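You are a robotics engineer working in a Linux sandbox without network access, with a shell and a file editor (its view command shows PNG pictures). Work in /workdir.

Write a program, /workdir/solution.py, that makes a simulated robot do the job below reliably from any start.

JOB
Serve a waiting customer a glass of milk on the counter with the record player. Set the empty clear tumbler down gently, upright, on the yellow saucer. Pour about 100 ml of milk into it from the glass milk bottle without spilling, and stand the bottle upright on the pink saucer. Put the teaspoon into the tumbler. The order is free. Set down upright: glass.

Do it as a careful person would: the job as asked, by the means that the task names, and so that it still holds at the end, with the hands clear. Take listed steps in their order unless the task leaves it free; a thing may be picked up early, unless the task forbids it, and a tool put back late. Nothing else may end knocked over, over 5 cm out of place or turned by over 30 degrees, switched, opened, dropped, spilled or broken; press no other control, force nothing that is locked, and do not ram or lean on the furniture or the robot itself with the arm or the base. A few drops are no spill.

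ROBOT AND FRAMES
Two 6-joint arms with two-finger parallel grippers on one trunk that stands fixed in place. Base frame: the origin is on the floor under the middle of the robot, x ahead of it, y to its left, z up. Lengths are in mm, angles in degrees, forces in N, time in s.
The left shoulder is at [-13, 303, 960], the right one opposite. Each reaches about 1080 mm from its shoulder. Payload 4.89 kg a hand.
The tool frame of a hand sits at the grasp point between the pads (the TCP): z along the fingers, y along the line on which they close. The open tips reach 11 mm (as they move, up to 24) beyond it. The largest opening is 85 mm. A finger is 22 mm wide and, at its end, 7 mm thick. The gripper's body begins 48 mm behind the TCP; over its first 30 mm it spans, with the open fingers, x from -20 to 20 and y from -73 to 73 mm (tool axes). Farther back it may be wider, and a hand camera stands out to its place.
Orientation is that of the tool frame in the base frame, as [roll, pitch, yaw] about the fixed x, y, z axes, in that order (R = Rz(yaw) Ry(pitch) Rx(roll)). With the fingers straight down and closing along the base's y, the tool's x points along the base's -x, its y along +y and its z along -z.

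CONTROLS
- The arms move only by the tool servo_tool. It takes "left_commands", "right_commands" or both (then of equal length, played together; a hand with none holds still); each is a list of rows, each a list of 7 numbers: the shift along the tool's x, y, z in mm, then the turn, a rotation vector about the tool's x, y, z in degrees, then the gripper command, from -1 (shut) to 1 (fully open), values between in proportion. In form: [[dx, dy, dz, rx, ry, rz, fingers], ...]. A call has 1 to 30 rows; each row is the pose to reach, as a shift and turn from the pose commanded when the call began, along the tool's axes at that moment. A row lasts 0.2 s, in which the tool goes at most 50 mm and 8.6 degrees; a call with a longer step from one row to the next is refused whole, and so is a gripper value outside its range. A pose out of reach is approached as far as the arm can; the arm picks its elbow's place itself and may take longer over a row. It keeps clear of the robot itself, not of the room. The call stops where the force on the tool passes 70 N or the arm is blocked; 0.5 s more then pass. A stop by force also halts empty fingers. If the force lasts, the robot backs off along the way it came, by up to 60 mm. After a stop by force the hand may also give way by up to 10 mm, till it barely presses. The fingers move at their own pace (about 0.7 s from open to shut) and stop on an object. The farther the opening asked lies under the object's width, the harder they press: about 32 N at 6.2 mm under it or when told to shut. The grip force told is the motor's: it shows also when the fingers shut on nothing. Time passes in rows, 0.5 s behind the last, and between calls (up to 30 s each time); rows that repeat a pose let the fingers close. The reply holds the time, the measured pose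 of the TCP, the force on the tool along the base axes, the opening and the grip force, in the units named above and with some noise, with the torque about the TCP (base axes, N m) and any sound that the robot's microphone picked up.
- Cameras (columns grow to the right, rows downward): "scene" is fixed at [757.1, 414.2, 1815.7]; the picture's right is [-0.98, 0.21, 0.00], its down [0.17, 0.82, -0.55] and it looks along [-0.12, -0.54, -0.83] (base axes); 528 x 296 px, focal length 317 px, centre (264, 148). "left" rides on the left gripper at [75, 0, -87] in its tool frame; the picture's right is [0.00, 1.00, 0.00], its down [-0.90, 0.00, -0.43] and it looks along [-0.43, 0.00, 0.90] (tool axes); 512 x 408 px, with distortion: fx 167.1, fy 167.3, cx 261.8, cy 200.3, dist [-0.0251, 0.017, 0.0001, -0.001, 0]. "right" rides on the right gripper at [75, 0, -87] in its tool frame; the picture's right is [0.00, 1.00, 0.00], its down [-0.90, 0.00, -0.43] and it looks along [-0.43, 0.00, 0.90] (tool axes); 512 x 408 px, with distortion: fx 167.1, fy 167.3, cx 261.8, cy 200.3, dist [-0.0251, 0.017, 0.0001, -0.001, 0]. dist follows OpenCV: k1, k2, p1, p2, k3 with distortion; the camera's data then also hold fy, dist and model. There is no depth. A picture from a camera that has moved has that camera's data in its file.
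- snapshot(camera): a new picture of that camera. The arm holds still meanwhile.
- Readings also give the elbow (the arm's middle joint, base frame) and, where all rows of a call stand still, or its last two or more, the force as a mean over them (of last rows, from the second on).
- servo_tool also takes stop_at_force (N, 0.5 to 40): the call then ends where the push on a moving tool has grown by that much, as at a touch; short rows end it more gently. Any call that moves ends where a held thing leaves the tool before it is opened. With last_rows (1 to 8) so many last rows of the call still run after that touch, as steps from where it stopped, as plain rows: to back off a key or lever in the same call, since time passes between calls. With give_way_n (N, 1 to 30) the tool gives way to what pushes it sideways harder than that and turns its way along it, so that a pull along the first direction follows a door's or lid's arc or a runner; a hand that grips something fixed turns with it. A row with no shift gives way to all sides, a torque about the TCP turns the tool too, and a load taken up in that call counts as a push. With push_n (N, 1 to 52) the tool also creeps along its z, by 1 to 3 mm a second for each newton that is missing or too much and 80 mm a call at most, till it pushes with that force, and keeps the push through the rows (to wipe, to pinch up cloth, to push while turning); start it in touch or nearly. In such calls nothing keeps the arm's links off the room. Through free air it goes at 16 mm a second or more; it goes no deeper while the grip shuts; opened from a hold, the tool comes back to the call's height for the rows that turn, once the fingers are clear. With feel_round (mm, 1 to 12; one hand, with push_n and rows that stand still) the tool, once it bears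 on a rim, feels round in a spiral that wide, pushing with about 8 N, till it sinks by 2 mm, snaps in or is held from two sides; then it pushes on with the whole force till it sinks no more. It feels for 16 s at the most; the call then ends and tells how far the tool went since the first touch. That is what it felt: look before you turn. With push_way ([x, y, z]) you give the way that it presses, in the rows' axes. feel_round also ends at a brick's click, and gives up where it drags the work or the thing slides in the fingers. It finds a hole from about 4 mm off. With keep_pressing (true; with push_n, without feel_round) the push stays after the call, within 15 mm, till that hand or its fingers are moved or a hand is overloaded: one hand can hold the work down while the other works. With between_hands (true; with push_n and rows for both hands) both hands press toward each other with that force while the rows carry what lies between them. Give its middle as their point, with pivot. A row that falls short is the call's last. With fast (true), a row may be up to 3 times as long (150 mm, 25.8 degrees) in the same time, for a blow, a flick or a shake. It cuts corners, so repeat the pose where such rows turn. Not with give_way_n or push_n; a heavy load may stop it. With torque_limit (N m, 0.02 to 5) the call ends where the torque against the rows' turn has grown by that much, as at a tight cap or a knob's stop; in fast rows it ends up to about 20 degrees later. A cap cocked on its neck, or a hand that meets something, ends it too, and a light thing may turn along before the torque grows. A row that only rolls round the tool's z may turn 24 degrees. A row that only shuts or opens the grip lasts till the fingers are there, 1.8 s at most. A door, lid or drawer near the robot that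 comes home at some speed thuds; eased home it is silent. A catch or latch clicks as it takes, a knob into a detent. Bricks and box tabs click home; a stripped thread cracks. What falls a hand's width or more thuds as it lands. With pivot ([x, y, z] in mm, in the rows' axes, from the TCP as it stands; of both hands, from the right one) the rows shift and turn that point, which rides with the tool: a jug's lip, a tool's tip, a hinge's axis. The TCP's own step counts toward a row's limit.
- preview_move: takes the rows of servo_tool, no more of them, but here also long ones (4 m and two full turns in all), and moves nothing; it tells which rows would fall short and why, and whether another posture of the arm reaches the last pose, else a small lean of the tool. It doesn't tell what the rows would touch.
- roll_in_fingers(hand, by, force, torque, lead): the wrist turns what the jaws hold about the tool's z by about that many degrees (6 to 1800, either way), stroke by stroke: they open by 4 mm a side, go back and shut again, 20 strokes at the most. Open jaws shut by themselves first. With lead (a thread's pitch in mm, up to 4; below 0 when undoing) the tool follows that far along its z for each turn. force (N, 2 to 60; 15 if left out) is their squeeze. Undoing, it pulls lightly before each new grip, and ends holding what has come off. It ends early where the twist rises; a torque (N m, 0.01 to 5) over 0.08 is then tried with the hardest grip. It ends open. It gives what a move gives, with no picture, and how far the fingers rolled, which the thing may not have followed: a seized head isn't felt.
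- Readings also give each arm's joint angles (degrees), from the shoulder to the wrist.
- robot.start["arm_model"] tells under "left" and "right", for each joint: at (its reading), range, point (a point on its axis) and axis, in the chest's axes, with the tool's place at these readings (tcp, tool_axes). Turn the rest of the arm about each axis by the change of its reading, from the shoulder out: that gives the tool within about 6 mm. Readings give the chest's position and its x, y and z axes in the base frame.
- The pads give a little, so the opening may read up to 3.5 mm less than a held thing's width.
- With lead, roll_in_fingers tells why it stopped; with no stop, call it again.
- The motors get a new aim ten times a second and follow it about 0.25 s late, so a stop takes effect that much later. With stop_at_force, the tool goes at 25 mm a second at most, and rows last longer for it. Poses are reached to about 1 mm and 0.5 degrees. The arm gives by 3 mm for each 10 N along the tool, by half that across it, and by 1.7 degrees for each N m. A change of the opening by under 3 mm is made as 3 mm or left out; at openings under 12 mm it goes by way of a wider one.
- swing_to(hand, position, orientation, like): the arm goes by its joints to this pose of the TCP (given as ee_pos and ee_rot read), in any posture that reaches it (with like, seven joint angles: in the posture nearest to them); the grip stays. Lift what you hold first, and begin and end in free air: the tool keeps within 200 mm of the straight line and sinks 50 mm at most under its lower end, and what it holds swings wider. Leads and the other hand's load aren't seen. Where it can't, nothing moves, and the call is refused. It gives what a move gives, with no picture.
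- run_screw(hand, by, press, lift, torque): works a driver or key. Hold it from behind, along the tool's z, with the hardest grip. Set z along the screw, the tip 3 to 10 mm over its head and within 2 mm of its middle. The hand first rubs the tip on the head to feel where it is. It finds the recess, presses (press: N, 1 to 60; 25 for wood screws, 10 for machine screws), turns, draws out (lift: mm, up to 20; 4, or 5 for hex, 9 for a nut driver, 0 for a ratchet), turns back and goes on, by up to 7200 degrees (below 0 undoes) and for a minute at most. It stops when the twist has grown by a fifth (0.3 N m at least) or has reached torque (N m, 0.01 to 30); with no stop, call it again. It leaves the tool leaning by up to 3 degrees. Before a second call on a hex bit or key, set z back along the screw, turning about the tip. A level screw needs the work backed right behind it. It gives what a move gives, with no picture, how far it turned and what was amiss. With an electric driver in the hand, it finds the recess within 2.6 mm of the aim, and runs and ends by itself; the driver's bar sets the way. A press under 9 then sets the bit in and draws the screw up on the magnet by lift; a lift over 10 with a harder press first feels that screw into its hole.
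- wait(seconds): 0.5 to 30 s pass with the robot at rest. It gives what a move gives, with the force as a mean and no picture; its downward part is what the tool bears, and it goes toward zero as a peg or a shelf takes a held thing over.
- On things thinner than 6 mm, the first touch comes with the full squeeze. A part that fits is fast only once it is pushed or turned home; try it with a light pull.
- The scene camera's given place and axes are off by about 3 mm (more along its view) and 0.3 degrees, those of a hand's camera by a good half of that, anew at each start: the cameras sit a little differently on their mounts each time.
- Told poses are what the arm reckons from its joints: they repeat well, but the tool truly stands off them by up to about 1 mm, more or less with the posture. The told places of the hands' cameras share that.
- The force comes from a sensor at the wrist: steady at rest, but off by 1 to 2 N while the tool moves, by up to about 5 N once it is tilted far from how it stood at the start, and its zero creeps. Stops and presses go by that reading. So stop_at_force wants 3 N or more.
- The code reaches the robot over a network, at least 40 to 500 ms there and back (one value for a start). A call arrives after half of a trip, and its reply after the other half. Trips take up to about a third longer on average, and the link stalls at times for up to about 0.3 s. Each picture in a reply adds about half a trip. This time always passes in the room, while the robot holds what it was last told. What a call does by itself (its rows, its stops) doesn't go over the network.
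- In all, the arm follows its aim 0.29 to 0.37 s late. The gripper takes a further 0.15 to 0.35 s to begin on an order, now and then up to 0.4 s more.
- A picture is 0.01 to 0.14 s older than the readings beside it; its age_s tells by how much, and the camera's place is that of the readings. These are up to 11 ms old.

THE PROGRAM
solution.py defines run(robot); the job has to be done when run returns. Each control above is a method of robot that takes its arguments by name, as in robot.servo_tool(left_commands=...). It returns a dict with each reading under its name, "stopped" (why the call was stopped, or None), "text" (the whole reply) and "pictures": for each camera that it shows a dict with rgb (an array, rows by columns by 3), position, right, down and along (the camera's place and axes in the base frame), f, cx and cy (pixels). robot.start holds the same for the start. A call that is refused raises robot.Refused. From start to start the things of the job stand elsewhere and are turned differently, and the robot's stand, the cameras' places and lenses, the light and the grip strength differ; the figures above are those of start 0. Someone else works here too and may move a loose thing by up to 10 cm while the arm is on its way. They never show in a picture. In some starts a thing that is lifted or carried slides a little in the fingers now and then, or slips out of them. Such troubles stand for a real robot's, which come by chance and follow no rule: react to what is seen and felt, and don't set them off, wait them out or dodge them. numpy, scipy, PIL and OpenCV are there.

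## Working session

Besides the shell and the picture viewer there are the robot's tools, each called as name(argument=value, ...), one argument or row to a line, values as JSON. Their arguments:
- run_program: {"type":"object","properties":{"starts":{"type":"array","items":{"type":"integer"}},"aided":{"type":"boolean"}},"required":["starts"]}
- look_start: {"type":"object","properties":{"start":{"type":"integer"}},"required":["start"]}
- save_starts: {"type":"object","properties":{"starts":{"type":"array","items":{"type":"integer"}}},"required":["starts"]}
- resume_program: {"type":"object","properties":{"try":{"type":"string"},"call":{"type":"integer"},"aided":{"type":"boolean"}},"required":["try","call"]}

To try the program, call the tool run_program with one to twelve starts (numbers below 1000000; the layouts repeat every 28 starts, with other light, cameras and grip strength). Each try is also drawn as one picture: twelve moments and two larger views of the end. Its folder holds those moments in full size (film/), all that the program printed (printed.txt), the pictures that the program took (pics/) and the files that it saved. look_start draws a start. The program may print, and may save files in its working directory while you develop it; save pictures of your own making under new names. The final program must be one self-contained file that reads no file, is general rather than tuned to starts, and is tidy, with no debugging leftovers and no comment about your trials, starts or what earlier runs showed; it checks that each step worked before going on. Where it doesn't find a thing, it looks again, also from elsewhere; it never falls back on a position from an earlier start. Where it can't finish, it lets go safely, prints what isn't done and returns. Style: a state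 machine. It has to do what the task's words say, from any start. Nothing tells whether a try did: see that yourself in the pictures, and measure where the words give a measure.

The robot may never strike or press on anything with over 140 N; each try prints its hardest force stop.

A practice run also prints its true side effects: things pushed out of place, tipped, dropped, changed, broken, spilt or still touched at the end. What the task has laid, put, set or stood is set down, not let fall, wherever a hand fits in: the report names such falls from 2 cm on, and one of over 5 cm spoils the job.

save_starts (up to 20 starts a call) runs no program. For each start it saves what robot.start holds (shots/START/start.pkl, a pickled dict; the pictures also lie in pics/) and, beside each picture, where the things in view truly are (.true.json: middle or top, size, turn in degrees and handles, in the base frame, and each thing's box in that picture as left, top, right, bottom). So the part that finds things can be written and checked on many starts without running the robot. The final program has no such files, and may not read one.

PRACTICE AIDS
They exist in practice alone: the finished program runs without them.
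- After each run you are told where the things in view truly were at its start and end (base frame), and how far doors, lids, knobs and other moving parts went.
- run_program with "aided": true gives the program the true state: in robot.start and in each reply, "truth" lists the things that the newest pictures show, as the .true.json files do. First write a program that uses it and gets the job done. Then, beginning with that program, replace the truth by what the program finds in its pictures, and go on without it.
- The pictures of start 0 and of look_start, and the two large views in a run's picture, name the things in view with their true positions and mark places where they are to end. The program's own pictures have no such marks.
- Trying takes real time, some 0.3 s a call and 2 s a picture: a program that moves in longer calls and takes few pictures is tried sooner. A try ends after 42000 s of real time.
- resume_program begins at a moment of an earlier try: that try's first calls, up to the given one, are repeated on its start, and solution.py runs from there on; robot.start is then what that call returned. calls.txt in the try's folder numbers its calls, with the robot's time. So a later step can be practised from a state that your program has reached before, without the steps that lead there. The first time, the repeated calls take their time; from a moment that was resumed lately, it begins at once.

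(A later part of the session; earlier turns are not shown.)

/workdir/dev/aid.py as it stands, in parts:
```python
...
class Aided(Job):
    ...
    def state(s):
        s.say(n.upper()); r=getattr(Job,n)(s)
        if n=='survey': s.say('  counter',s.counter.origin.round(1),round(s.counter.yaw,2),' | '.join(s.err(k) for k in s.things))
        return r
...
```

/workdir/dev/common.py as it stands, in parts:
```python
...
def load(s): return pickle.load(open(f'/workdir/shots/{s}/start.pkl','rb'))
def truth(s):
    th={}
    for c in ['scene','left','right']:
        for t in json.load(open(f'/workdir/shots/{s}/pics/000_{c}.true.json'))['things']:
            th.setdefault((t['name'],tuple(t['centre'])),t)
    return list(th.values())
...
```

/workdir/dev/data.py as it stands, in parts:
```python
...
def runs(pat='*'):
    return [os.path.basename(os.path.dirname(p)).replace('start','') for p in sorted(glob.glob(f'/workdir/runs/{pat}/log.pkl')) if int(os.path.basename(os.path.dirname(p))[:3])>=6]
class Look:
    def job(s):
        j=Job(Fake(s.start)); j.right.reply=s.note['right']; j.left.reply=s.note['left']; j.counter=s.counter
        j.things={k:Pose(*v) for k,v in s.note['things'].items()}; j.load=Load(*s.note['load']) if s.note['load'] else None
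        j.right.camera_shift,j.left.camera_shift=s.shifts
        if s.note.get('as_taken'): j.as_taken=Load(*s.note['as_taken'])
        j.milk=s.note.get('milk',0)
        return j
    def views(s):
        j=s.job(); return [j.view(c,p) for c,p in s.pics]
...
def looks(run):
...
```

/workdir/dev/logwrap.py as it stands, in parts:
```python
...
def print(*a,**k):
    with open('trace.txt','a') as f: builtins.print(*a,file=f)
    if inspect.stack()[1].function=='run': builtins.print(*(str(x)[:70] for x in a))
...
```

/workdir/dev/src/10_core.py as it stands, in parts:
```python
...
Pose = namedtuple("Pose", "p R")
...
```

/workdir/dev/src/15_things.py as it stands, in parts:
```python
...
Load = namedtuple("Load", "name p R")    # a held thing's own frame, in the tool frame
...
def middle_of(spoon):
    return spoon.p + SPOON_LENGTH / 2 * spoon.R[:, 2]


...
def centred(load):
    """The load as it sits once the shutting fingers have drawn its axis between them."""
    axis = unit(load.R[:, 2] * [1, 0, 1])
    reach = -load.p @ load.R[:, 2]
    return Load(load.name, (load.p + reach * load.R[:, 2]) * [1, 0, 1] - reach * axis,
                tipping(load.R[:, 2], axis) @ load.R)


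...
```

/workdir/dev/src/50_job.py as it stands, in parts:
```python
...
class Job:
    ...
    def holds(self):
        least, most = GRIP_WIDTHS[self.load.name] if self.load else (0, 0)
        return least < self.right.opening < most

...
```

run_program(
  starts=[33,34,35,37,38,39,40,42,36,31,48,50],
  aided=true,
)

```text
start 33: the program ran to its end; ended at 218 s after 119 calls; force stops 0; side effects: none; picture: runs/015_start33/film.png
truly, at the start (base frame, mm): glass middle [927.0, -257.0, 945.0], turned -113.0 degrees; saucer middle [723.0, -167.0, 907.0], turned 58.0 degrees; milk bottle middle [1066.0, -266.0, 987.0], turned 32.0 degrees; saucer middle [656.0, 120.0, 907.0], turned 25.0 degrees; teaspoon middle [614.0, -323.0, 907.0], turned -21.0 degrees; silk scarf middle [578.0, -764.0, 1204.0], its own corners [[504.0, -786.0, 1122.0], [644.0, -785.0, 1120.0], [652.0, -747.0, 1057.0], [512.0, -748.0, 1055.0]], 15% lying open; record player power switch middle [723.0, -365.0, 975.0], turned to -0.0 degrees (shut 0.0, open 50.0)
truly, at the end (base frame, mm): glass middle [723.0, -168.0, 950.0], turned -104.0 degrees; saucer middle [723.0, -167.0, 907.0], turned 59.0 degrees; milk bottle middle [656.0, 120.0, 994.0], turned 64.0 degrees; saucer middle [656.0, 120.0, 907.0], turned 25.0 degrees; teaspoon middle [737.0, -167.0, 972.0], turned -167.0 degrees; record player power switch middle [723.0, -365.0, 975.0], turned to -0.0 degrees (shut 0.0, open 50.0); wine tap middle [885.0, 70.0, 1242.0], turned to 0.0 degrees (shut 0.0, open 55.0)
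truly, parts that move: record player power switch turns from 0 (shut) to 50 (open) degrees: -0 at the start, -0 to -0 on the way, -0 at the end; record platter turns from 0 (shut) to 360 (open) degrees: -0 at the start, -0 to -0 on the way, -0 at the end; record speed dial turns from 0 (shut) to 90 (open) degrees: 0 at the start, 0 to 0 on the way, 0 at the end; wine tap turns from 0 (shut) to 55 (open) degrees: 0 at the start, 0 to 0 on the way, 0 at the end; ribbon print button slides from 0 (shut) to 3 (open) mm: -0 at the start, -0 to -0 on the way, -0 at the end; wrapping fifth column first drawer slides from 0 (shut) to 408 (open) mm: 0 at the start, 0 to 0 on the way, 0 at the end; ribbon printer power switch turns from 0 (shut) to 50 (open) degrees: -0 at the start, -0 to -0 on the way, -0 at the end; tag pad button slides from 0 (shut) to 3 (open) mm: -0 at the start, -0 to -0 on the way, -0 at the end
Served, with 107 ml of milk.

start 34: the program ran to its end; ended at 220 s after 125 calls; force stops 0; side effects: none; picture: runs/015_start34/film.png
truly, at the start (base frame, mm): glass middle [809.0, -121.0, 945.0], turned 38.0 degrees; saucer middle [680.0, 0.0, 907.0], turned 0.0 degrees; milk bottle middle [1048.0, -139.0, 987.0], turned 141.0 degrees; saucer middle [647.0, 157.0, 907.0], turned 73.0 degrees; teaspoon middle [701.0, -142.0, 907.0], turned -119.0 degrees
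truly, at the end (base frame, mm): glass middle [683.0, -1.0, 950.0], turned 47.0 degrees; saucer middle [680.0, 0.0, 907.0], turned 0.0 degrees; milk bottle middle [647.0, 157.0, 994.0], turned 164.0 degrees; saucer middle [647.0, 157.0, 907.0], turned 73.0 degrees; teaspoon middle [697.0, 3.0, 973.0], turned -146.0 degrees; wine tap middle [885.0, 120.0, 1242.0], turned to 0.0 degrees (shut 0.0, open 55.0)
truly, parts that move: record player power switch turns from 0 (shut) to 50 (open) degrees: -0 at the start, -0 to -0 on the way, -0 at the end; record platter turns from 0 (shut) to 360 (open) degrees: -0 at the start, -0 to -0 on the way, -0 at the end; record speed dial turns from 0 (shut) to 90 (open) degrees: 0 at the start, 0 to 0 on the way, 0 at the end; wine tap turns from 0 (shut) to 55 (open) degrees: 0 at the start, 0 to 0 on the way, 0 at the end; ribbon print button slides from 0 (shut) to 3 (open) mm: -0 at the start, -0 to -0 on the way, -0 at the end; ribbon printer power switch turns from 0 (shut) to 50 (open) degrees: -0 at the start, -0 to -0 on the way, -0 at the end; tag pad button slides from 0 (shut) to 3 (open) mm: -0 at the start, -0 to -0 on the way, -0 at the end
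Served, with 107 ml of milk.

start 35: the program ran to its end; ended at 218 s after 118 calls; force stops 0; side effects: none; picture: runs/015_start35/film.png
truly, at the start (base frame, mm): glass middle [867.0, -261.0, 945.0], turned 142.0 degrees; saucer middle [802.0, -86.0, 907.0], turned -144.0 degrees; milk bottle middle [974.0, -139.0, 987.0], turned 107.0 degrees; saucer middle [654.0, 170.0, 907.0], turned -10.0 degrees; teaspoon middle [635.0, -114.0, 907.0], turned 124.0 degrees; record player power switch middle [723.0, -365.0, 975.0], turned to -0.0 degrees (shut 0.0, open 50.0); silk scarf middle [578.0, -764.0, 1204.0], its own corners [[504.0, -786.0, 1122.0], [644.0, -785.0, 1120.0], [652.0, -747.0, 1057.0], [512.0, -748.0, 1055.0]], 15% lying open; record speed dial middle [688.0, -660.0, 936.0], turned to 0.0 degrees (shut 0.0, open 90.0); record platter middle [880.0, -510.0, 970.0], turned to -0.0 degrees (shut 0.0, open 360.0)
truly, at the end (base frame, mm): glass middle [803.0, -85.0, 950.0], turned 157.0 degrees; saucer middle [802.0, -86.0, 907.0], turned -144.0 degrees; milk bottle middle [654.0, 170.0, 994.0], turned 109.0 degrees; saucer middle [654.0, 170.0, 907.0], turned -10.0 degrees; teaspoon middle [816.0, -83.0, 972.0], turned -167.0 degrees; wine tap middle [885.0, 70.0, 1242.0], turned to 0.0 degrees (shut 0.0, open 55.0)
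truly, parts that move: record player power switch turns from 0 (shut) to 50 (open) degrees: -0 at the start, -0 to -0 on the way, -0 at the end; record speed dial turns from 0 (shut) to 90 (open) degrees: 0 at the start, 0 to 0 on the way, 0 at the end; record platter turns from 0 (shut) to 360 (open) degrees: -0 at the start, -0 to -0 on the way, -0 at the end; wine tap turns from 0 (shut) to 55 (open) degrees: 0 at the start, 0 to 0 on the way, 0 at the end; ribbon print button slides from 0 (shut) to 3 (open) mm: -0 at the start, -0 to -0 on the way, -0 at the end; wrapping fifth column first drawer slides from 0 (shut) to 408 (open) mm: 0 at the start, 0 to 0 on the way, 0 at the end; ribbon printer power switch turns from 0 (shut) to 50 (open) degrees: -0 at the start, -0 to -0 on the way, -0 at the end; tag pad button slides from 0 (shut) to 3 (open) mm: -0 at the start, -0 to -0 on the way, -0 at the end
Served, with 103 ml of milk.

start 37: the program ran to its end; ended at 239 s after 119 calls; force stops 0; side effects: none; picture: runs/015_start37/film.png
truly, at the start (base frame, mm): glass middle [803.0, -158.0, 945.0], turned 130.0 degrees; saucer middle [664.0, -168.0, 907.0], turned 76.0 degrees; milk bottle middle [983.0, -171.0, 987.0], turned 39.0 degrees; saucer middle [678.0, 101.0, 907.0], turned 49.0 degrees; teaspoon middle [629.0, -345.0, 907.0], turned -91.0 degrees
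truly, at the end (base frame, mm): glass middle [665.0, -168.0, 950.0], turned 133.0 degrees; saucer middle [664.0, -168.0, 907.0], turned 76.0 degrees; milk bottle middle [678.0, 101.0, 994.0], turned 55.0 degrees; saucer middle [678.0, 101.0, 907.0], turned 49.0 degrees; teaspoon middle [679.0, -168.0, 972.0], turned -167.0 degrees; record player power switch middle [723.0, -365.0, 975.0], turned to -0.0 degrees (shut 0.0, open 50.0); wine tap middle [885.0, 70.0, 1242.0], turned to 0.0 degrees (shut 0.0, open 55.0)
truly, parts that move: record player power switch turns from 0 (shut) to 50 (open) degrees: -0 at the start, -0 to -0 on the way, -0 at the end; record platter turns from 0 (shut) to 360 (open) degrees: -0 at the start, -0 to -0 on the way, -0 at the end; record speed dial turns from 0 (shut) to 90 (open) degrees: 0 at the start, 0 to 0 on the way, 0 at the end; wine tap turns from 0 (shut) to 55 (open) degrees: 0 at the start, 0 to 0 on the way, 0 at the end; ribbon print button slides from 0 (shut) to 3 (open) mm: -0 at the start, -0 to -0 on the way, -0 at the end; ribbon printer power switch turns from 0 (shut) to 50 (open) degrees: -0 at the start, -0 to -0 on the way, -0 at the end; tag pad button slides from 0 (shut) to 3 (open) mm: -0 at the start, -0 to -0 on the way, -0 at the end; wrapping fifth column first drawer slides from 0 (shut) to 408 (open) mm: 0 at the start, 0 to 0 on the way, 0 at the end
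Served, with 106 ml of milk.

start 38: the program ran to its end; ended at 219 s after 122 calls; force stops 0; side effects: none; picture: runs/015_start38/film.png
truly, at the start (base frame, mm): glass middle [855.0, -140.0, 945.0], turned -96.0 degrees; saucer middle [676.0, -72.0, 907.0], turned -70.0 degrees; milk bottle middle [975.0, -179.0, 987.0], turned -122.0 degrees; saucer middle [662.0, 130.0, 907.0], turned -120.0 degrees; teaspoon middle [623.0, -278.0, 907.0], turned -66.0 degrees; wine tap middle [885.0, 70.0, 1242.0], turned to 0.0 degrees (shut 0.0, open 55.0); record player power switch middle [723.0, -365.0, 975.0], turned to -0.0 degrees (shut 0.0, open 50.0)
truly, at the end (base frame, mm): glass middle [678.0, -72.0, 950.0], turned -86.0 degrees; saucer middle [676.0, -72.0, 907.0], turned -70.0 degrees; milk bottle middle [664.0, 131.0, 994.0], turned -94.0 degrees; saucer middle [662.0, 130.0, 907.0], turned -120.0 degrees; teaspoon middle [690.0, -67.0, 972.0], turned -162.0 degrees; record player power switch middle [723.0, -365.0, 975.0], turned to -0.0 degrees (shut 0.0, open 50.0); wine tap middle [885.0, 70.0, 1242.0], turned to 0.0 degrees (shut 0.0, open 55.0)
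truly, parts that move: wine tap turns from 0 (shut) to 55 (open) degrees: 0 at the start, 0 to 0 on the way, 0 at the end; record player power switch turns from 0 (shut) to 50 (open) degrees: -0 at the start, -0 to -0 on the way, -0 at the end; record platter turns from 0 (shut) to 360 (open) degrees: -0 at the start, -0 to -0 on the way, -0 at the end; record speed dial turns from 0 (shut) to 90 (open) degrees: 0 at the start, 0 to 0 on the way, 0 at the end; ribbon print button slides from 0 (shut) to 3 (open) mm: -0 at the start, -0 to -0 on the way, -0 at the end; ribbon printer power switch turns from 0 (shut) to 50 (open) degrees: -0 at the start, -0 to -0 on the way, -0 at the end; tag pad button slides from 0 (shut) to 3 (open) mm: -0 at the start, -0 to -0 on the way, -0 at the end; wrapping fifth column first drawer slides from 0 (shut) to 408 (open) mm: 0 at the start, 0 to 0 on the way, 0 at the end
Served, with 103 ml of milk.

start 39: the program ran to its end; ended at 659 s after 279 calls; force stops 0; side effects: none; picture: runs/015_start39/film.png
truly, at the start (base frame, mm): glass middle [998.0, -178.0, 945.0], turned 23.0 degrees; saucer middle [648.0, 14.0, 907.0], turned -100.0 degrees; milk bottle middle [847.0, -20.0, 987.0], turned -34.0 degrees; saucer middle [643.0, 216.0, 907.0], turned 141.0 degrees; teaspoon middle [655.0, -139.0, 907.0], turned 110.0 degrees; wine tap middle [885.0, 120.0, 1242.0], turned to 0.0 degrees (shut 0.0, open 55.0)
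truly, at the end (base frame, mm): glass middle [649.0, 15.0, 950.0], turned 46.0 degrees; saucer middle [648.0, 14.0, 907.0], turned -100.0 degrees; milk bottle middle [642.0, 215.0, 995.0], turned -64.0 degrees; saucer middle [643.0, 216.0, 907.0], turned 141.0 degrees; teaspoon middle [639.0, -91.0, 908.0], turned -91.0 degrees; wine tap middle [885.0, 120.0, 1242.0], turned to 0.0 degrees (shut 0.0, open 55.0)
truly, parts that move: wine tap turns from 0 (shut) to 55 (open) degrees: 0 at the start, 0 to 0 on the way, 0 at the end; record player power switch turns from 0 (shut) to 50 (open) degrees: -0 at the start, -0 to -0 on the way, -0 at the end; record platter turns from 0 (shut) to 360 (open) degrees: -0 at the start, -0 to -0 on the way, -0 at the end; record speed dial turns from 0 (shut) to 90 (open) degrees: 0 at the start, 0 to 0 on the way, 0 at the end; ribbon print button slides from 0 (shut) to 3 (open) mm: -0 at the start, -0 to -0 on the way, -0 at the end; tone arm turns from 0 (shut) to 41 (open) degrees: 0 at the start, 0 to 0 on the way, 0 at the end; wrapping fifth column first drawer slides from 0 (shut) to 408 (open) mm: 0 at the start, 0 to 0 on the way, 0 at the end; ribbon printer power switch turns from 0 (shut) to 50 (open) degrees: -0 at the start, -0 to -0 on the way, -0 at the end
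place_glass: a move was stopped: stopped in row 6 (right hand): the he
pour: a move was stopped: stopped in row 7 (right hand): the held thin
place_spoon: a move was stopped: stopped in row 12 (right hand): the h
take_spoon: there is no room to grasp the spoon
take_spoon: there is no room to grasp the spoon
take_spoon: there is no room to grasp the spoon
take_spoon: there is no room to grasp the spoon
take_spoon: there is no room to grasp the spoon
take_spoon: there is no room to grasp the spoon
take_spoon: there is no room to grasp the spoon
take_spoon: there is no room to grasp the spoon
take_spoon: there is no room to grasp the spoon
Not done: the teaspoon isn't in the tumbler

start 40: the program ran to its end; ended at 217 s after 120 calls; force stops 0; side effects: none; picture: runs/015_start40/film.png
truly, at the start (base frame, mm): glass middle [777.0, -278.0, 945.0], turned 68.0 degrees; saucer middle [806.0, -128.0, 907.0], turned -91.0 degrees; milk bottle middle [1020.0, -202.0, 987.0], turned -57.0 degrees; saucer middle [668.0, -76.0, 907.0], turned -90.0 degrees; teaspoon middle [670.0, -350.0, 907.0], turned -73.0 degrees; record player power switch middle [773.0, -415.0, 975.0], turned to -0.0 degrees (shut 0.0, open 50.0)
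truly, at the end (base frame, mm): glass middle [806.0, -131.0, 950.0], turned 78.0 degrees; saucer middle [806.0, -128.0, 907.0], turned -91.0 degrees; milk bottle middle [668.0, -76.0, 994.0], turned -45.0 degrees; saucer middle [668.0, -76.0, 907.0], turned -89.0 degrees; teaspoon middle [818.0, -124.0, 972.0], turned -155.0 degrees; wine tap middle [935.0, 20.0, 1242.0], turned to 0.0 degrees (shut 0.0, open 55.0); record player power switch middle [773.0, -415.0, 975.0], turned to -0.0 degrees (shut 0.0, open 50.0)
truly, parts that move: record player power switch turns from 0 (shut) to 50 (open) degrees: -0 at the start, -0 to -0 on the way, -0 at the end; record platter turns from 0 (shut) to 360 (open) degrees: -0 at the start, -0 to -0 on the way, -0 at the end; record speed dial turns from 0 (shut) to 90 (open) degrees: 0 at the start, 0 to 0 on the way, 0 at the end; wine tap turns from 0 (shut) to 55 (open) degrees: 0 at the start, 0 to 0 on the way, 0 at the end; ribbon print button slides from 0 (shut) to 3 (open) mm: -0 at the start, -0 to -0 on the way, -0 at the end; wrapping fifth column first drawer slides from 0 (shut) to 408 (open) mm: 0 at the start, 0 to 0 on the way, 0 at the end
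Served, with 108 ml of milk.

start 42: the program ran to its end; ended at 492 s after 249 calls; force stops 0; side effects: none; picture: runs/015_start42/film.png
truly, at the start (base frame, mm): glass middle [935.0, -111.0, 945.0], turned 88.0 degrees; saucer middle [640.0, -49.0, 907.0], turned -29.0 degrees; milk bottle middle [828.0, -79.0, 987.0], turned 171.0 degrees; saucer middle [630.0, 145.0, 907.0], turned 26.0 degrees; teaspoon middle [681.0, -266.0, 907.0], turned 168.0 degrees
truly, at the end (base frame, mm): glass middle [637.0, -50.0, 950.0], turned 100.0 degrees; saucer middle [640.0, -50.0, 907.0], turned -29.0 degrees; milk bottle middle [632.0, 155.0, 994.0], turned -125.0 degrees; saucer middle [632.0, 156.0, 907.0], turned 17.0 degrees; teaspoon middle [659.0, -42.0, 979.0], turned -157.0 degrees; wine tap middle [885.0, 70.0, 1242.0], turned to 0.0 degrees (shut 0.0, open 55.0)
truly, parts that move: record player power switch turns from 0 (shut) to 50 (open) degrees: -0 at the start, -0 to -0 on the way, -0 at the end; record platter turns from 0 (shut) to 360 (open) degrees: -0 at the start, -0 to -0 on the way, -0 at the end; record speed dial turns from 0 (shut) to 90 (open) degrees: 0 at the start, 0 to 0 on the way, 0 at the end; wine tap turns from 0 (shut) to 55 (open) degrees: 0 at the start, 0 to 0 on the way, 0 at the end; ribbon print button slides from 0 (shut) to 3 (open) mm: -0 at the start, -0 to -0 on the way, -0 at the end; ribbon printer power switch turns from 0 (shut) to 50 (open) degrees: -0 at the start, -0 to -0 on the way, -0 at the end; tag pad button slides from 0 (shut) to 3 (open) mm: -0 at the start, -0 to -0 on the way, -0 at the end; tone arm turns from 0 (shut) to 41 (open) degrees: 0 at the start, 0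 to 0 on the way, 0 at the end
take_bottle: the bottle has slid in the fingers
recover: a move was stopped: stopped in row 8 (right hand): the held t
take_spoon: a move was stopped: stopped in row 4 (right hand): the hel
place_spoon: the spoon has slid in the fingers
take_spoon: a move was stopped: stopped in row 9 (right hand): the hel
Served, with 101 ml of milk.

start 36: the program ran to its end; ended at 254 s after 142 calls; force stops 0; side effects: none; picture: runs/015_start36/film.png
truly, at the start (base frame, mm): glass middle [766.0, -255.0, 945.0], turned 47.0 degrees; saucer middle [786.0, -116.0, 907.0], turned -165.0 degrees; milk bottle middle [1040.0, 6.0, 987.0], turned -150.0 degrees; saucer middle [652.0, 142.0, 907.0], turned -167.0 degrees; teaspoon middle [637.0, -246.0, 907.0], turned 133.0 degrees; record player power switch middle [723.0, -365.0, 975.0], turned to -0.0 degrees (shut 0.0, open 50.0); wine tap middle [885.0, 70.0, 1242.0], turned to 0.0 degrees (shut 0.0, open 55.0)
truly, at the end (base frame, mm): glass middle [787.0, -116.0, 950.0], turned 62.0 degrees; saucer middle [786.0, -116.0, 907.0], turned -165.0 degrees; milk bottle middle [652.0, 141.0, 995.0], turned -148.0 degrees; saucer middle [653.0, 142.0, 907.0], turned -169.0 degrees; teaspoon middle [800.0, -113.0, 972.0], turned -167.0 degrees; wine tap middle [885.0, 70.0, 1242.0], turned to 0.0 degrees (shut 0.0, open 55.0)
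truly, parts that move: record player power switch turns from 0 (shut) to 50 (open) degrees: -0 at the start, -0 to -0 on the way, -0 at the end; wine tap turns from 0 (shut) to 55 (open) degrees: 0 at the start, 0 to 0 on the way, 0 at the end; record platter turns from 0 (shut) to 360 (open) degrees: -0 at the start, -0 to -0 on the way, -0 at the end; record speed dial turns from 0 (shut) to 90 (open) degrees: 0 at the start, 0 to 0 on the way, 0 at the end; ribbon print button slides from 0 (shut) to 3 (open) mm: -0 at the start, -0 to -0 on the way, -0 at the end; wrapping fifth column first drawer slides from 0 (shut) to 408 (open) mm: 0 at the start, 0 to 0 on the way, 0 at the end; ribbon printer power switch turns from 0 (shut) to 50 (open) degrees: -0 at the start, -0 to -0 on the way, -0 at the end; tag pad button slides from 0 (shut) to 3 (open) mm: -0 at the start, -0 to -0 on the way, -0 at the end
Served, with 106 ml of milk.

start 31: the program ran to its end; ended at 320 s after 166 calls; force stops 0; side effects: none; picture: runs/015_start31/film.png
truly, at the start (base frame, mm): glass middle [945.0, -298.0, 945.0], turned 4.0 degrees; saucer middle [644.0, -83.0, 907.0], turned 157.0 degrees; milk bottle middle [1091.0, -190.0, 988.0], turned 144.0 degrees; saucer middle [629.0, 86.0, 907.0], turned -108.0 degrees; teaspoon middle [749.0, -292.0, 907.0], turned -91.0 degrees; record player power switch middle [723.0, -415.0, 975.0], turned to -0.0 degrees (shut 0.0, open 50.0)
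truly, at the end (base frame, mm): glass middle [642.0, -83.0, 950.0], turned 26.0 degrees; saucer middle [644.0, -83.0, 907.0], turned 157.0 degrees; milk bottle middle [629.0, 86.0, 994.0], turned 165.0 degrees; saucer middle [629.0, 86.0, 907.0], turned -107.0 degrees; teaspoon middle [656.0, -78.0, 974.0], turned -144.0 degrees; wine tap middle [885.0, 20.0, 1242.0], turned to 0.0 degrees (shut 0.0, open 55.0)
truly, parts that move: record player power switch turns from 0 (shut) to 50 (open) degrees: -0 at the start, -0 to -0 on the way, -0 at the end; record platter turns from 0 (shut) to 360 (open) degrees: -0 at the start, -0 to -0 on the way, -0 at the end; record speed dial turns from 0 (shut) to 90 (open) degrees: 0 at the start, 0 to 0 on the way, 0 at the end; wine tap turns from 0 (shut) to 55 (open) degrees: 0 at the start, 0 to 0 on the way, 0 at the end; ribbon print button slides from 0 (shut) to 3 (open) mm: -0 at the start, -0 to -0 on the way, -0 at the end; wrapping fifth column first drawer slides from 0 (shut) to 408 (open) mm: 0 at the start, 0 to 0 on the way, 0 at the end; ribbon printer power switch turns from 0 (shut) to 50 (open) degrees: -0 at the start, -0 to -0 on the way, -0 at the end; tag pad button slides from 0 (shut) to 3 (open) mm: -0 at the start, -0 to -0 on the way, -0 at the end
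place_spoon: the spoon doesn't keep still in the fingers
Served, with 107 ml of milk.

start 48: the program ran to its end; ended at 357 s after 178 calls; force stops 0; side effects: none; picture: runs/015_start48/film.png
truly, at the start (base frame, mm): glass middle [763.0, -671.0, 945.0], turned -144.0 degrees; saucer middle [702.0, -390.0, 907.0], turned 8.0 degrees; milk bottle middle [910.0, -500.0, 987.0], turned 92.0 degrees; saucer middle [810.0, -126.0, 907.0], turned 143.0 degrees; teaspoon middle [539.0, -326.0, 907.0], turned -92.0 degrees; record player power switch middle [466.0, -557.0, 975.0], turned to -0.0 degrees (shut 0.0, open 50.0); silk scarf middle [81.0, -737.0, 1204.0], its own corners [[13.0, -700.0, 1122.0], [113.0, -798.0, 1120.0], [145.0, -777.0, 1057.0], [45.0, -679.0, 1055.0]], 15% lying open
truly, at the end (base frame, mm): glass middle [704.0, -389.0, 950.0], turned -117.0 degrees; saucer middle [702.0, -390.0, 907.0], turned 8.0 degrees; milk bottle middle [810.0, -125.0, 994.0], turned 74.0 degrees; saucer middle [810.0, -126.0, 907.0], turned 143.0 degrees; teaspoon middle [716.0, -394.0, 972.0], turned 161.0 degrees; wine tap middle [888.0, -364.0, 1242.0], turned to 0.0 degrees (shut 0.0, open 55.0)
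truly, parts that move: record player power switch turns from 0 (shut) to 50 (open) degrees: -0 at the start, -0 to -0 on the way, -0 at the end; record platter turns from 0 (shut) to 360 (open) degrees: -0 at the start, -0 to -0 on the way, -0 at the end; record speed dial turns from 0 (shut) to 90 (open) degrees: 0 at the start, 0 to 0 on the way, 0 at the end; wine tap turns from 0 (shut) to 55 (open) degrees: 0 at the start, 0 to 0 on the way, 0 at the end; ribbon print button slides from 0 (shut) to 3 (open) mm: -0 at the start, -0 to -0 on the way, -0 at the end; tone arm turns from 0 (shut) to 41 (open) degrees: 0 at the start, 0 to 0 on the way, 0 at the end; wrapping fifth column first drawer slides from 0 (shut) to 408 (open) mm: 0 at the start, 0 to 0 on the way, 0 at the end; ribbon printer power switch turns from 0 (shut) to 50 (open) degrees: -0 at the start, -0 to -0 on the way, -0 at the end
place_glass: a move was stopped: stopped in row 5 (right hand): the he
take_glass: the glass has slid in the fingers
Served, with 102 ml of milk.

start 50: the program ran to its end; ended at 229 s after 118 calls; force stops 0; side effects: none; picture: runs/015_start50/film.png
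truly, at the start (base frame, mm): glass middle [930.0, -270.0, 945.0], turned 180.0 degrees; saucer middle [775.0, -282.0, 907.0], turned 167.0 degrees; milk bottle middle [721.0, -109.0, 987.0], turned -86.0 degrees; saucer middle [655.0, 74.0, 907.0], turned -26.0 degrees; teaspoon middle [614.0, -405.0, 907.0], turned -66.0 degrees
truly, at the end (base frame, mm): glass middle [775.0, -284.0, 950.0], turned -179.0 degrees; saucer middle [775.0, -282.0, 907.0], turned 167.0 degrees; milk bottle middle [655.0, 74.0, 994.0], turned -72.0 degrees; saucer middle [655.0, 74.0, 907.0], turned -26.0 degrees; teaspoon middle [788.0, -283.0, 972.0], turned -178.0 degrees; record player power switch middle [723.0, -415.0, 975.0], turned to -0.0 degrees (shut 0.0, open 50.0); wine tap middle [885.0, 20.0, 1242.0], turned to 0.0 degrees (shut 0.0, open 55.0); record platter middle [880.0, -560.0, 970.0], turned to -0.0 degrees (shut 0.0, open 360.0); record player middle [875.0, -600.0, 942.0], turned -90.0 degrees
truly, parts that move: record player power switch turns from 0 (shut) to 50 (open) degrees: -0 at the start, -0 to -0 on the way, -0 at the end; record platter turns from 0 (shut) to 360 (open) degrees: -0 at the start, -0 to -0 on the way, -0 at the end; record speed dial turns from 0 (shut) to 90 (open) degrees: 0 at the start, 0 to 0 on the way, 0 at the end; wine tap turns from 0 (shut) to 55 (open) degrees: 0 at the start, 0 to 0 on the way, 0 at the end; ribbon print button slides from 0 (shut) to 3 (open) mm: -0 at the start, -0 to -0 on the way, -0 at the end; wrapping fifth column first drawer slides from 0 (shut) to 408 (open) mm: 0 at the start, 0 to 0 on the way, 0 at the end; ribbon printer power switch turns from 0 (shut) to 50 (open) degrees: -0 at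 the start, -0 to -0 on the way, -0 at the end; tag pad button slides from 0 (shut) to 3 (open) mm: -0 at the start, -0 to -0 on the way, -0 at the end
Served, with 104 ml of milk.
```

```bash
cd /workdir; for s in 39 42 31; do echo "=== $s"; sed -n '/TAKE_SPOON/,$p' runs/015_start$s/trace.txt | grep -v "score \(yellow\|pink\|bottle\|fallen\|glass\)\|SURVEY\|RECOVER\|counter\|STOP\|again.*glass" | cut -c1-130 | head -42 | grep -v "no room" | sed "s/, 'state'//"; done
```

```text
=== 39
[187 143 309s] TAKE_SPOON
    score spoon 1.26  
[195 150 330s]   again off 1.4 spoon [ 654. -139.  906.] err [-0.7  0.4]
  INHAND 200 341.9 spoon [43.5 -0.2 17.4] 0 9.3 ['take', 'take_spoon']
    score held spoon 0.81  
[204 158 348s]   load spoon slide [-2.7 -0.1  2.5] w 9.3 err [-2.   0.4 -0.6]
[204 158 348s] PLACE_SPOON
  INHAND 205 353.0 spoon [149.  -20.4  60.2] 0 0.0 ['travel', 'face_with_spoon', 'place_spoon']
place_spoon: a move was stopped: stopped in row 12 (right hand): the held thing left the tool; the commanded pose is now the measu
  MOVED 206 354.9 spoon [645. -91. 911.] [639. -91. 908.] 176 [631.5, -75.5, 1071.7] ['set_opening', 'withdraw', 'recover', 'state
    score spoon 1.01  
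[224 173 372s] TAKE_SPOON
    score spoon 0.96  
[242 186 405s] TAKE_SPOON
    score spoon 0.92  
[260 199 438s] TAKE_SPOON
    score spoon 1.0  
[278 212 471s] TAKE_SPOON
    score spoon 0.98  
[296 225 504s] TAKE_SPOON
    score spoon 0.92  
[314 238 537s] TAKE_SPOON
    score spoon 1.01  
[332 251 571s] TAKE_SPOON
    score spoon 0.96  
[350 264 604s] TAKE_SPOON
    score spoon 0.91  
[368 277 637s] TAKE_SPOON
Not done: the teaspoon isn't in the tumbler
=== 42
[177 137 258s] TAKE_SPOON
    score spoon 1.34  
[185 144 275s]   again off 3.2 spoon [ 684. -266.  906.] err [2.7 0.4]
  INHAND 190 285.0 spoon [46.5 -0.3 17.7] 0 9.2 ['take', 'take_spoon']
  INHAND 191 286.3 spoon [ 33.4  -0.5 108.1] 0 0.0 ['travel', 'rise_and_unwind', 'take', 'take_spoon']
take_spoon: a move was stopped: stopped in row 4 (right hand): the held thing left the tool; the commanded pose is now the measure
    score spoon 0.71  
[210 164 302s] TAKE_SPOON
    score spoon 1.32  
[216 169 326s]   again off 7.3 spoon [ 688. -270.  906.] err [1.7 0.4]
    score spoon 1.32  
[219 171 328s]   again off 1.4 spoon [ 689. -271.  906.] err [ 2.7 -0.6]
  INHAND 224 338.1 spoon [46.9 -0.6 17.5] 0 3.6 ['take', 'take_spoon']
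    score held spoon 0.6  
[228 179 342s]   load spoon slide [  1.    0.  -53.2] w 3.6 err [-37.7  -0.1  31.9]
[228 179 342s] PLACE_SPOON
    score held spoon 0.34  REJECTED
[231 181 346s]   load spoon slide [45.  0.  0.] w 3.6 err [41.6  0.   4.3]
place_spoon: the spoon has slid in the fingers
  MOVED 236 360.3 spoon [ 687. -270.  911.] [ 690. -259.  907.] 13 [732.5, -279.0, 928.7] ['set_opening', 'withdraw', 'recover', '
    score spoon 0.71  
[254 199 375s] TAKE_SPOON
    score spoon 1.34  
[260 204 398s]   again off 3.2 spoon [ 694. -260.  906.] err [ 3.7 -0.5]
  INHAND 265 408.4 spoon [47.7 -1.  17.4] 0 3.6 ['take', 'take_spoon']
  SOUND 266 ['heard: thud'] ['travel', 'rise_and_unwind', 'take', 'take_spoon']
  INHAND 266 410.7 spoon [ 23.2  27.3 206.6] 0 0.0 ['travel', 'rise_and_unwind', 'take', 'take_spoon']
take_spoon: a move was stopped: stopped in row 9 (right hand): the held thing left the tool; the commanded pose is now the measure
    score spoon 1.03  
[285 224 426s] TAKE_SPOON
    score spoon 1.21  
[291 229 452s]   again off 7.5 spoon [ 718. -245.  906.] err [ 3.7 -2.5]
    score spoon 1.21  
[294 231 454s]   again off 1.4 spoon [ 717. -246.  906.] err [ 2.7 -3.5]
  INHAND 299 464.0 spoon [47.8  0.5 17. ] 0 8.8 ['take', 'take_spoon']
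  INHAND 300 466.8 spoon [47.  -0.7 21.4] 0 8.8 ['travel', 'rise_and_unwind', 'take', 'take_spoon']
    score held spoon 0.94  
[303 239 469s]   load spoon slide [ 2.6  0.  -6.2] w 8.8 err [-2.8  0.7  2.4]
[303 239 469s] PLACE_SPOON
    score held spoon 0.65  
[306 241 473s]   load spoon slide [ 3.2  0.1 -7.8] w 8.8 err [-3.8  0.8  3.5]
  INHAND 307 476.7 spoon [44.3 -0.5 21.5] 0 8.8 ['place_spoon']
=== 31
[124 94 165s] TAKE_SPOON
    score spoon 1.35  
[132 101 184s]   again off 5.6 spoon [ 751. -294.  906.] err [ 1.6 -2.1]
    score spoon 1.4  
[135 103 185s]   again off 1.4 spoon [ 750. -295.  906.] err [ 0.6 -3.1]
  INHAND 140 195.7 spoon [41.1  0.3 17.6] 0 8.8 ['take', 'take_spoon']
  INHAND 142 202.0 spoon [41.4 -3.  20.1] 0 2.4 ['rise_and_unwind', 'take', 'take_spoon']
    score held spoon 0.7  
[144 111 202s]   load spoon slide [ 21.8   0.  -33.2] w 2.4 err [ 3.3  3.  30.8]
[144 111 202s] PLACE_SPOON
    score held spoon 0.46  
[147 113 206s]   load spoon slide [-0.1  0.   5.2] w 2.4 err [ 3.8  2.7 -7.1]
    score held spoon 0.48  
[150 115 209s]   load spoon slide [  4.1   0.1 -13.1] w 2.4 err [1.2 2.3 7.8]
    score held spoon 0.49  
[153 117 211s]   load spoon slide [ 0.7 -0.1  7.4] w 2.4 err [ 5.1  3.3 -8.6]
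    score held spoon 0.56  
[156 119 214s]   load spoon slide [ 2.2  0.  -8.3] w 2.4 err [1.3 2.9 4.3]
place_spoon: the spoon doesn't keep still in the fingers
  MOVED 161 229.7 spoon [ 752. -293.  911.] [ 766. -291.  907.] 18 [749.8, -251.7, 932.7] ['set_opening', 'withdraw', 'recover', '
    score spoon 1.03  
[181 139 249s] TAKE_SPOON
    score spoon 1.3  
[187 144 276s]   again off 1.4 spoon [ 767. -294.  906.] err [ 0.6 -3.1]
  MOVED 191 284.3 spoon [ 766. -291.  907.] [ 769. -290.  912.] 91 [757.5, -250.9, 926.7] ['set_opening', 'take', 'take_spoon', 's
  INHAND 192 286.0 spoon [40.6 -3.2 14.4] 0 2.9 ['take', 'take_spoon']
    score held spoon 0.75  
[196 152 293s]   load spoon slide [  8.8   0.2 -14.9] w 2.9 err [ 4.8  2.8 19.8]
[196 152 293s] PLACE_SPOON
    score held spoon 0.48  
[199 154 297s]   load spoon slide [ 2.4  0.1 -9.4] w 2.9 err [ 2.1  2.8 13. ]
    score held spoon 0.49  
[202 156 299s]   load spoon slide [-2.8  0.1 -0.7] w 2.9 err [0.6 3.  6.8]
    score held spoon 0.65  
[205 158 301s]   load spoon slide [-2.8  0.  -1. ] w 2.9 err [0.5 2.2 7.2]
  INHAND 208 313.1 spoon [42.2 -1.3 20.2] 0 29.9 ['set_opening', 'place_spoon']
[209 162 315s] CHECK_SPOON
    score spoon in glass 0.27  
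[211 163 315s] FINISH
Served, with 107 ml of milk.
```

View /workdir/runs/015_start39/film.png

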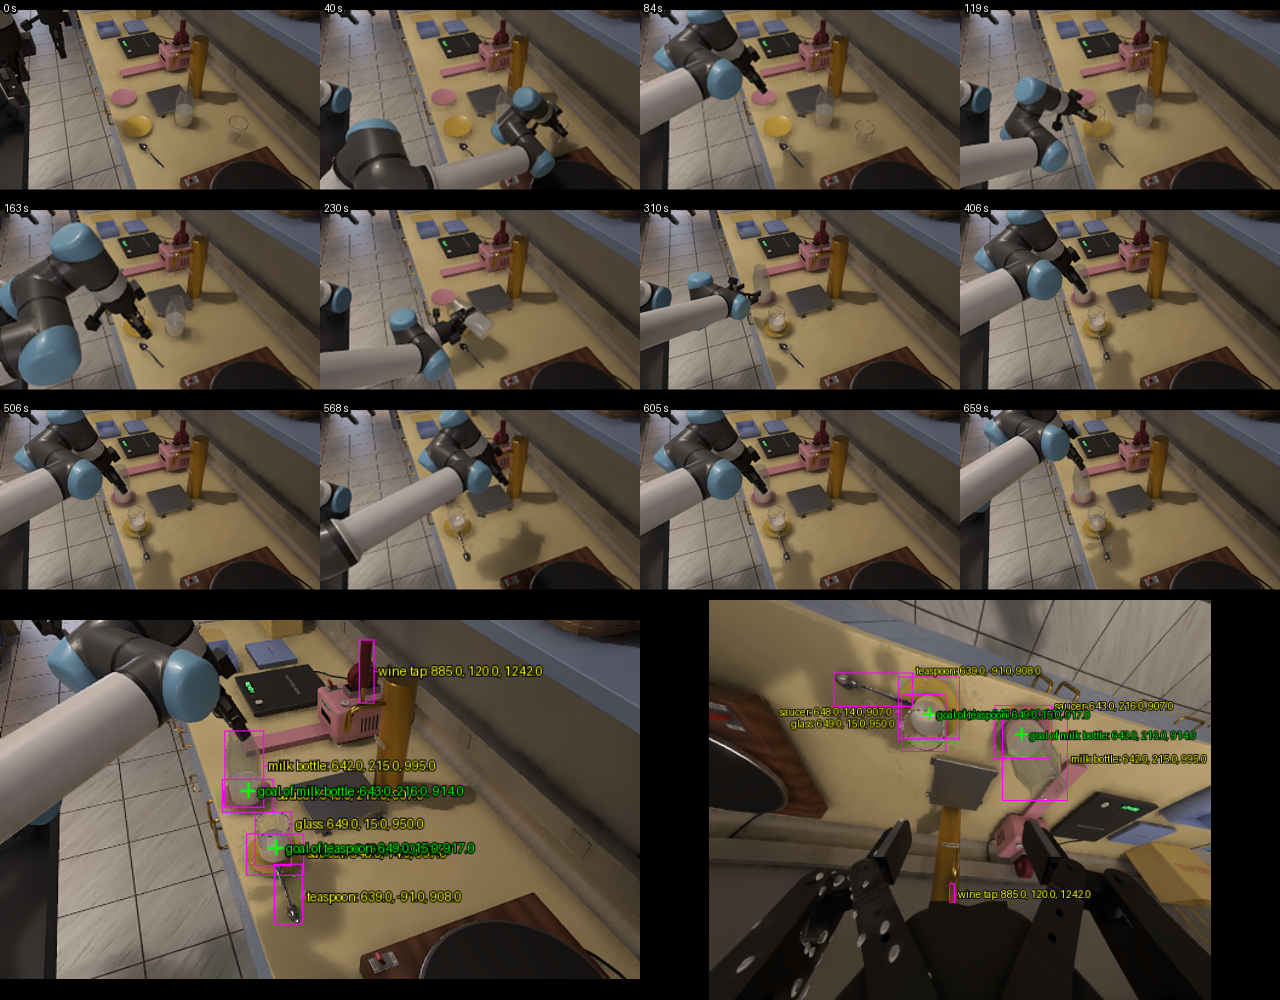

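```bash
cd /workdir/dev; export OMP_NUM_THREADS=1 OPENBLAS_NUM_THREADS=1; cat > t_sp7.py <<'E'
from data import *
np.set_printoptions(precision=1,suppress=True,linewidth=200)
S=[]
for r in runs():
    for l in looks(r):
        j=l.job()
        if not (j.load and j.load.name=='spoon') or not j.holds(): continue
        base=j.as_taken or centred(j.load); P=j.right.pose; q=P.R.T@(np.array(l.truth['spoon']['centre'])-P.p)
        v=l.views()[0]; v.cache={}
        S.append(dict(r=r,i=l.i,st=l.state[0],base=tuple(base),P=tuple(P),q=q,w=j.right.opening,pic={**l.pics[0][1],'position':v.eye},free=v.free[::4,::4].copy()))
pickle.dump(S,open('sp7.pkl','wb')); print(len(S))
seen=set()
for s in S:
    b=Load(*s['base']); m=middle_of(Pose(b.p,b.R)); d=s['q']-[0,0,m[2]]
    ds,an=np.hypot(d[0],d[2])-m[0],np.degrees(np.arctan2(d[2],d[0]))
    key=(s['r'],round(ds/2),round(an/4))
    if (abs(ds)>4 or abs(an)>5 or s['w']<6) and key not in seen: print(s['r'],s['i'],s['st'][:4],'w',s['w'],'slide %.1f ang %.1f y %.1f'%(ds,an,d[1])); seen.add(key)
E
python t_sp7.py | paste -sd'|' | fold -w 220
```

```text
92|010_22 168 take w 8.8 slide -6.5 ang -1.3 y 0.6|010_5 144 take w 3.0 slide -4.2 ang -9.2 y -2.6|010_7 102 take w 9.2 slide 4.5 ang -1.2 y -0.9|010_7 106 plac w 9.2 slide 5.6 ang -1.6 y -0.7|012_26 141 take w 9.2 slide
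 5.6 ang -1.0 y -0.7|014_18 140 take w 2.9 slide -2.8 ang -3.4 y -2.8|014_18 143 face w 2.9 slide -3.1 ang -2.7 y -2.5|015_31 144 take w 2.4 slide -2.1 ang 2.7 y -3.0|015_31 196 take w 2.9 slide -2.5 ang -9.1 y -2.8|015_
31 199 face w 2.9 slide -3.3 ang -7.8 y -2.8|015_33 141 take w 8.7 slide -4.2 ang -1.3 y 0.3|015_33 144 face w 8.7 slide -4.2 ang -2.8 y 0.4|015_42 228 take w 3.6 slide 3.6 ang -5.4 y 0.1|015_42 306 face w 8.8 slide 4.1 
ang 3.3 y -0.8
```

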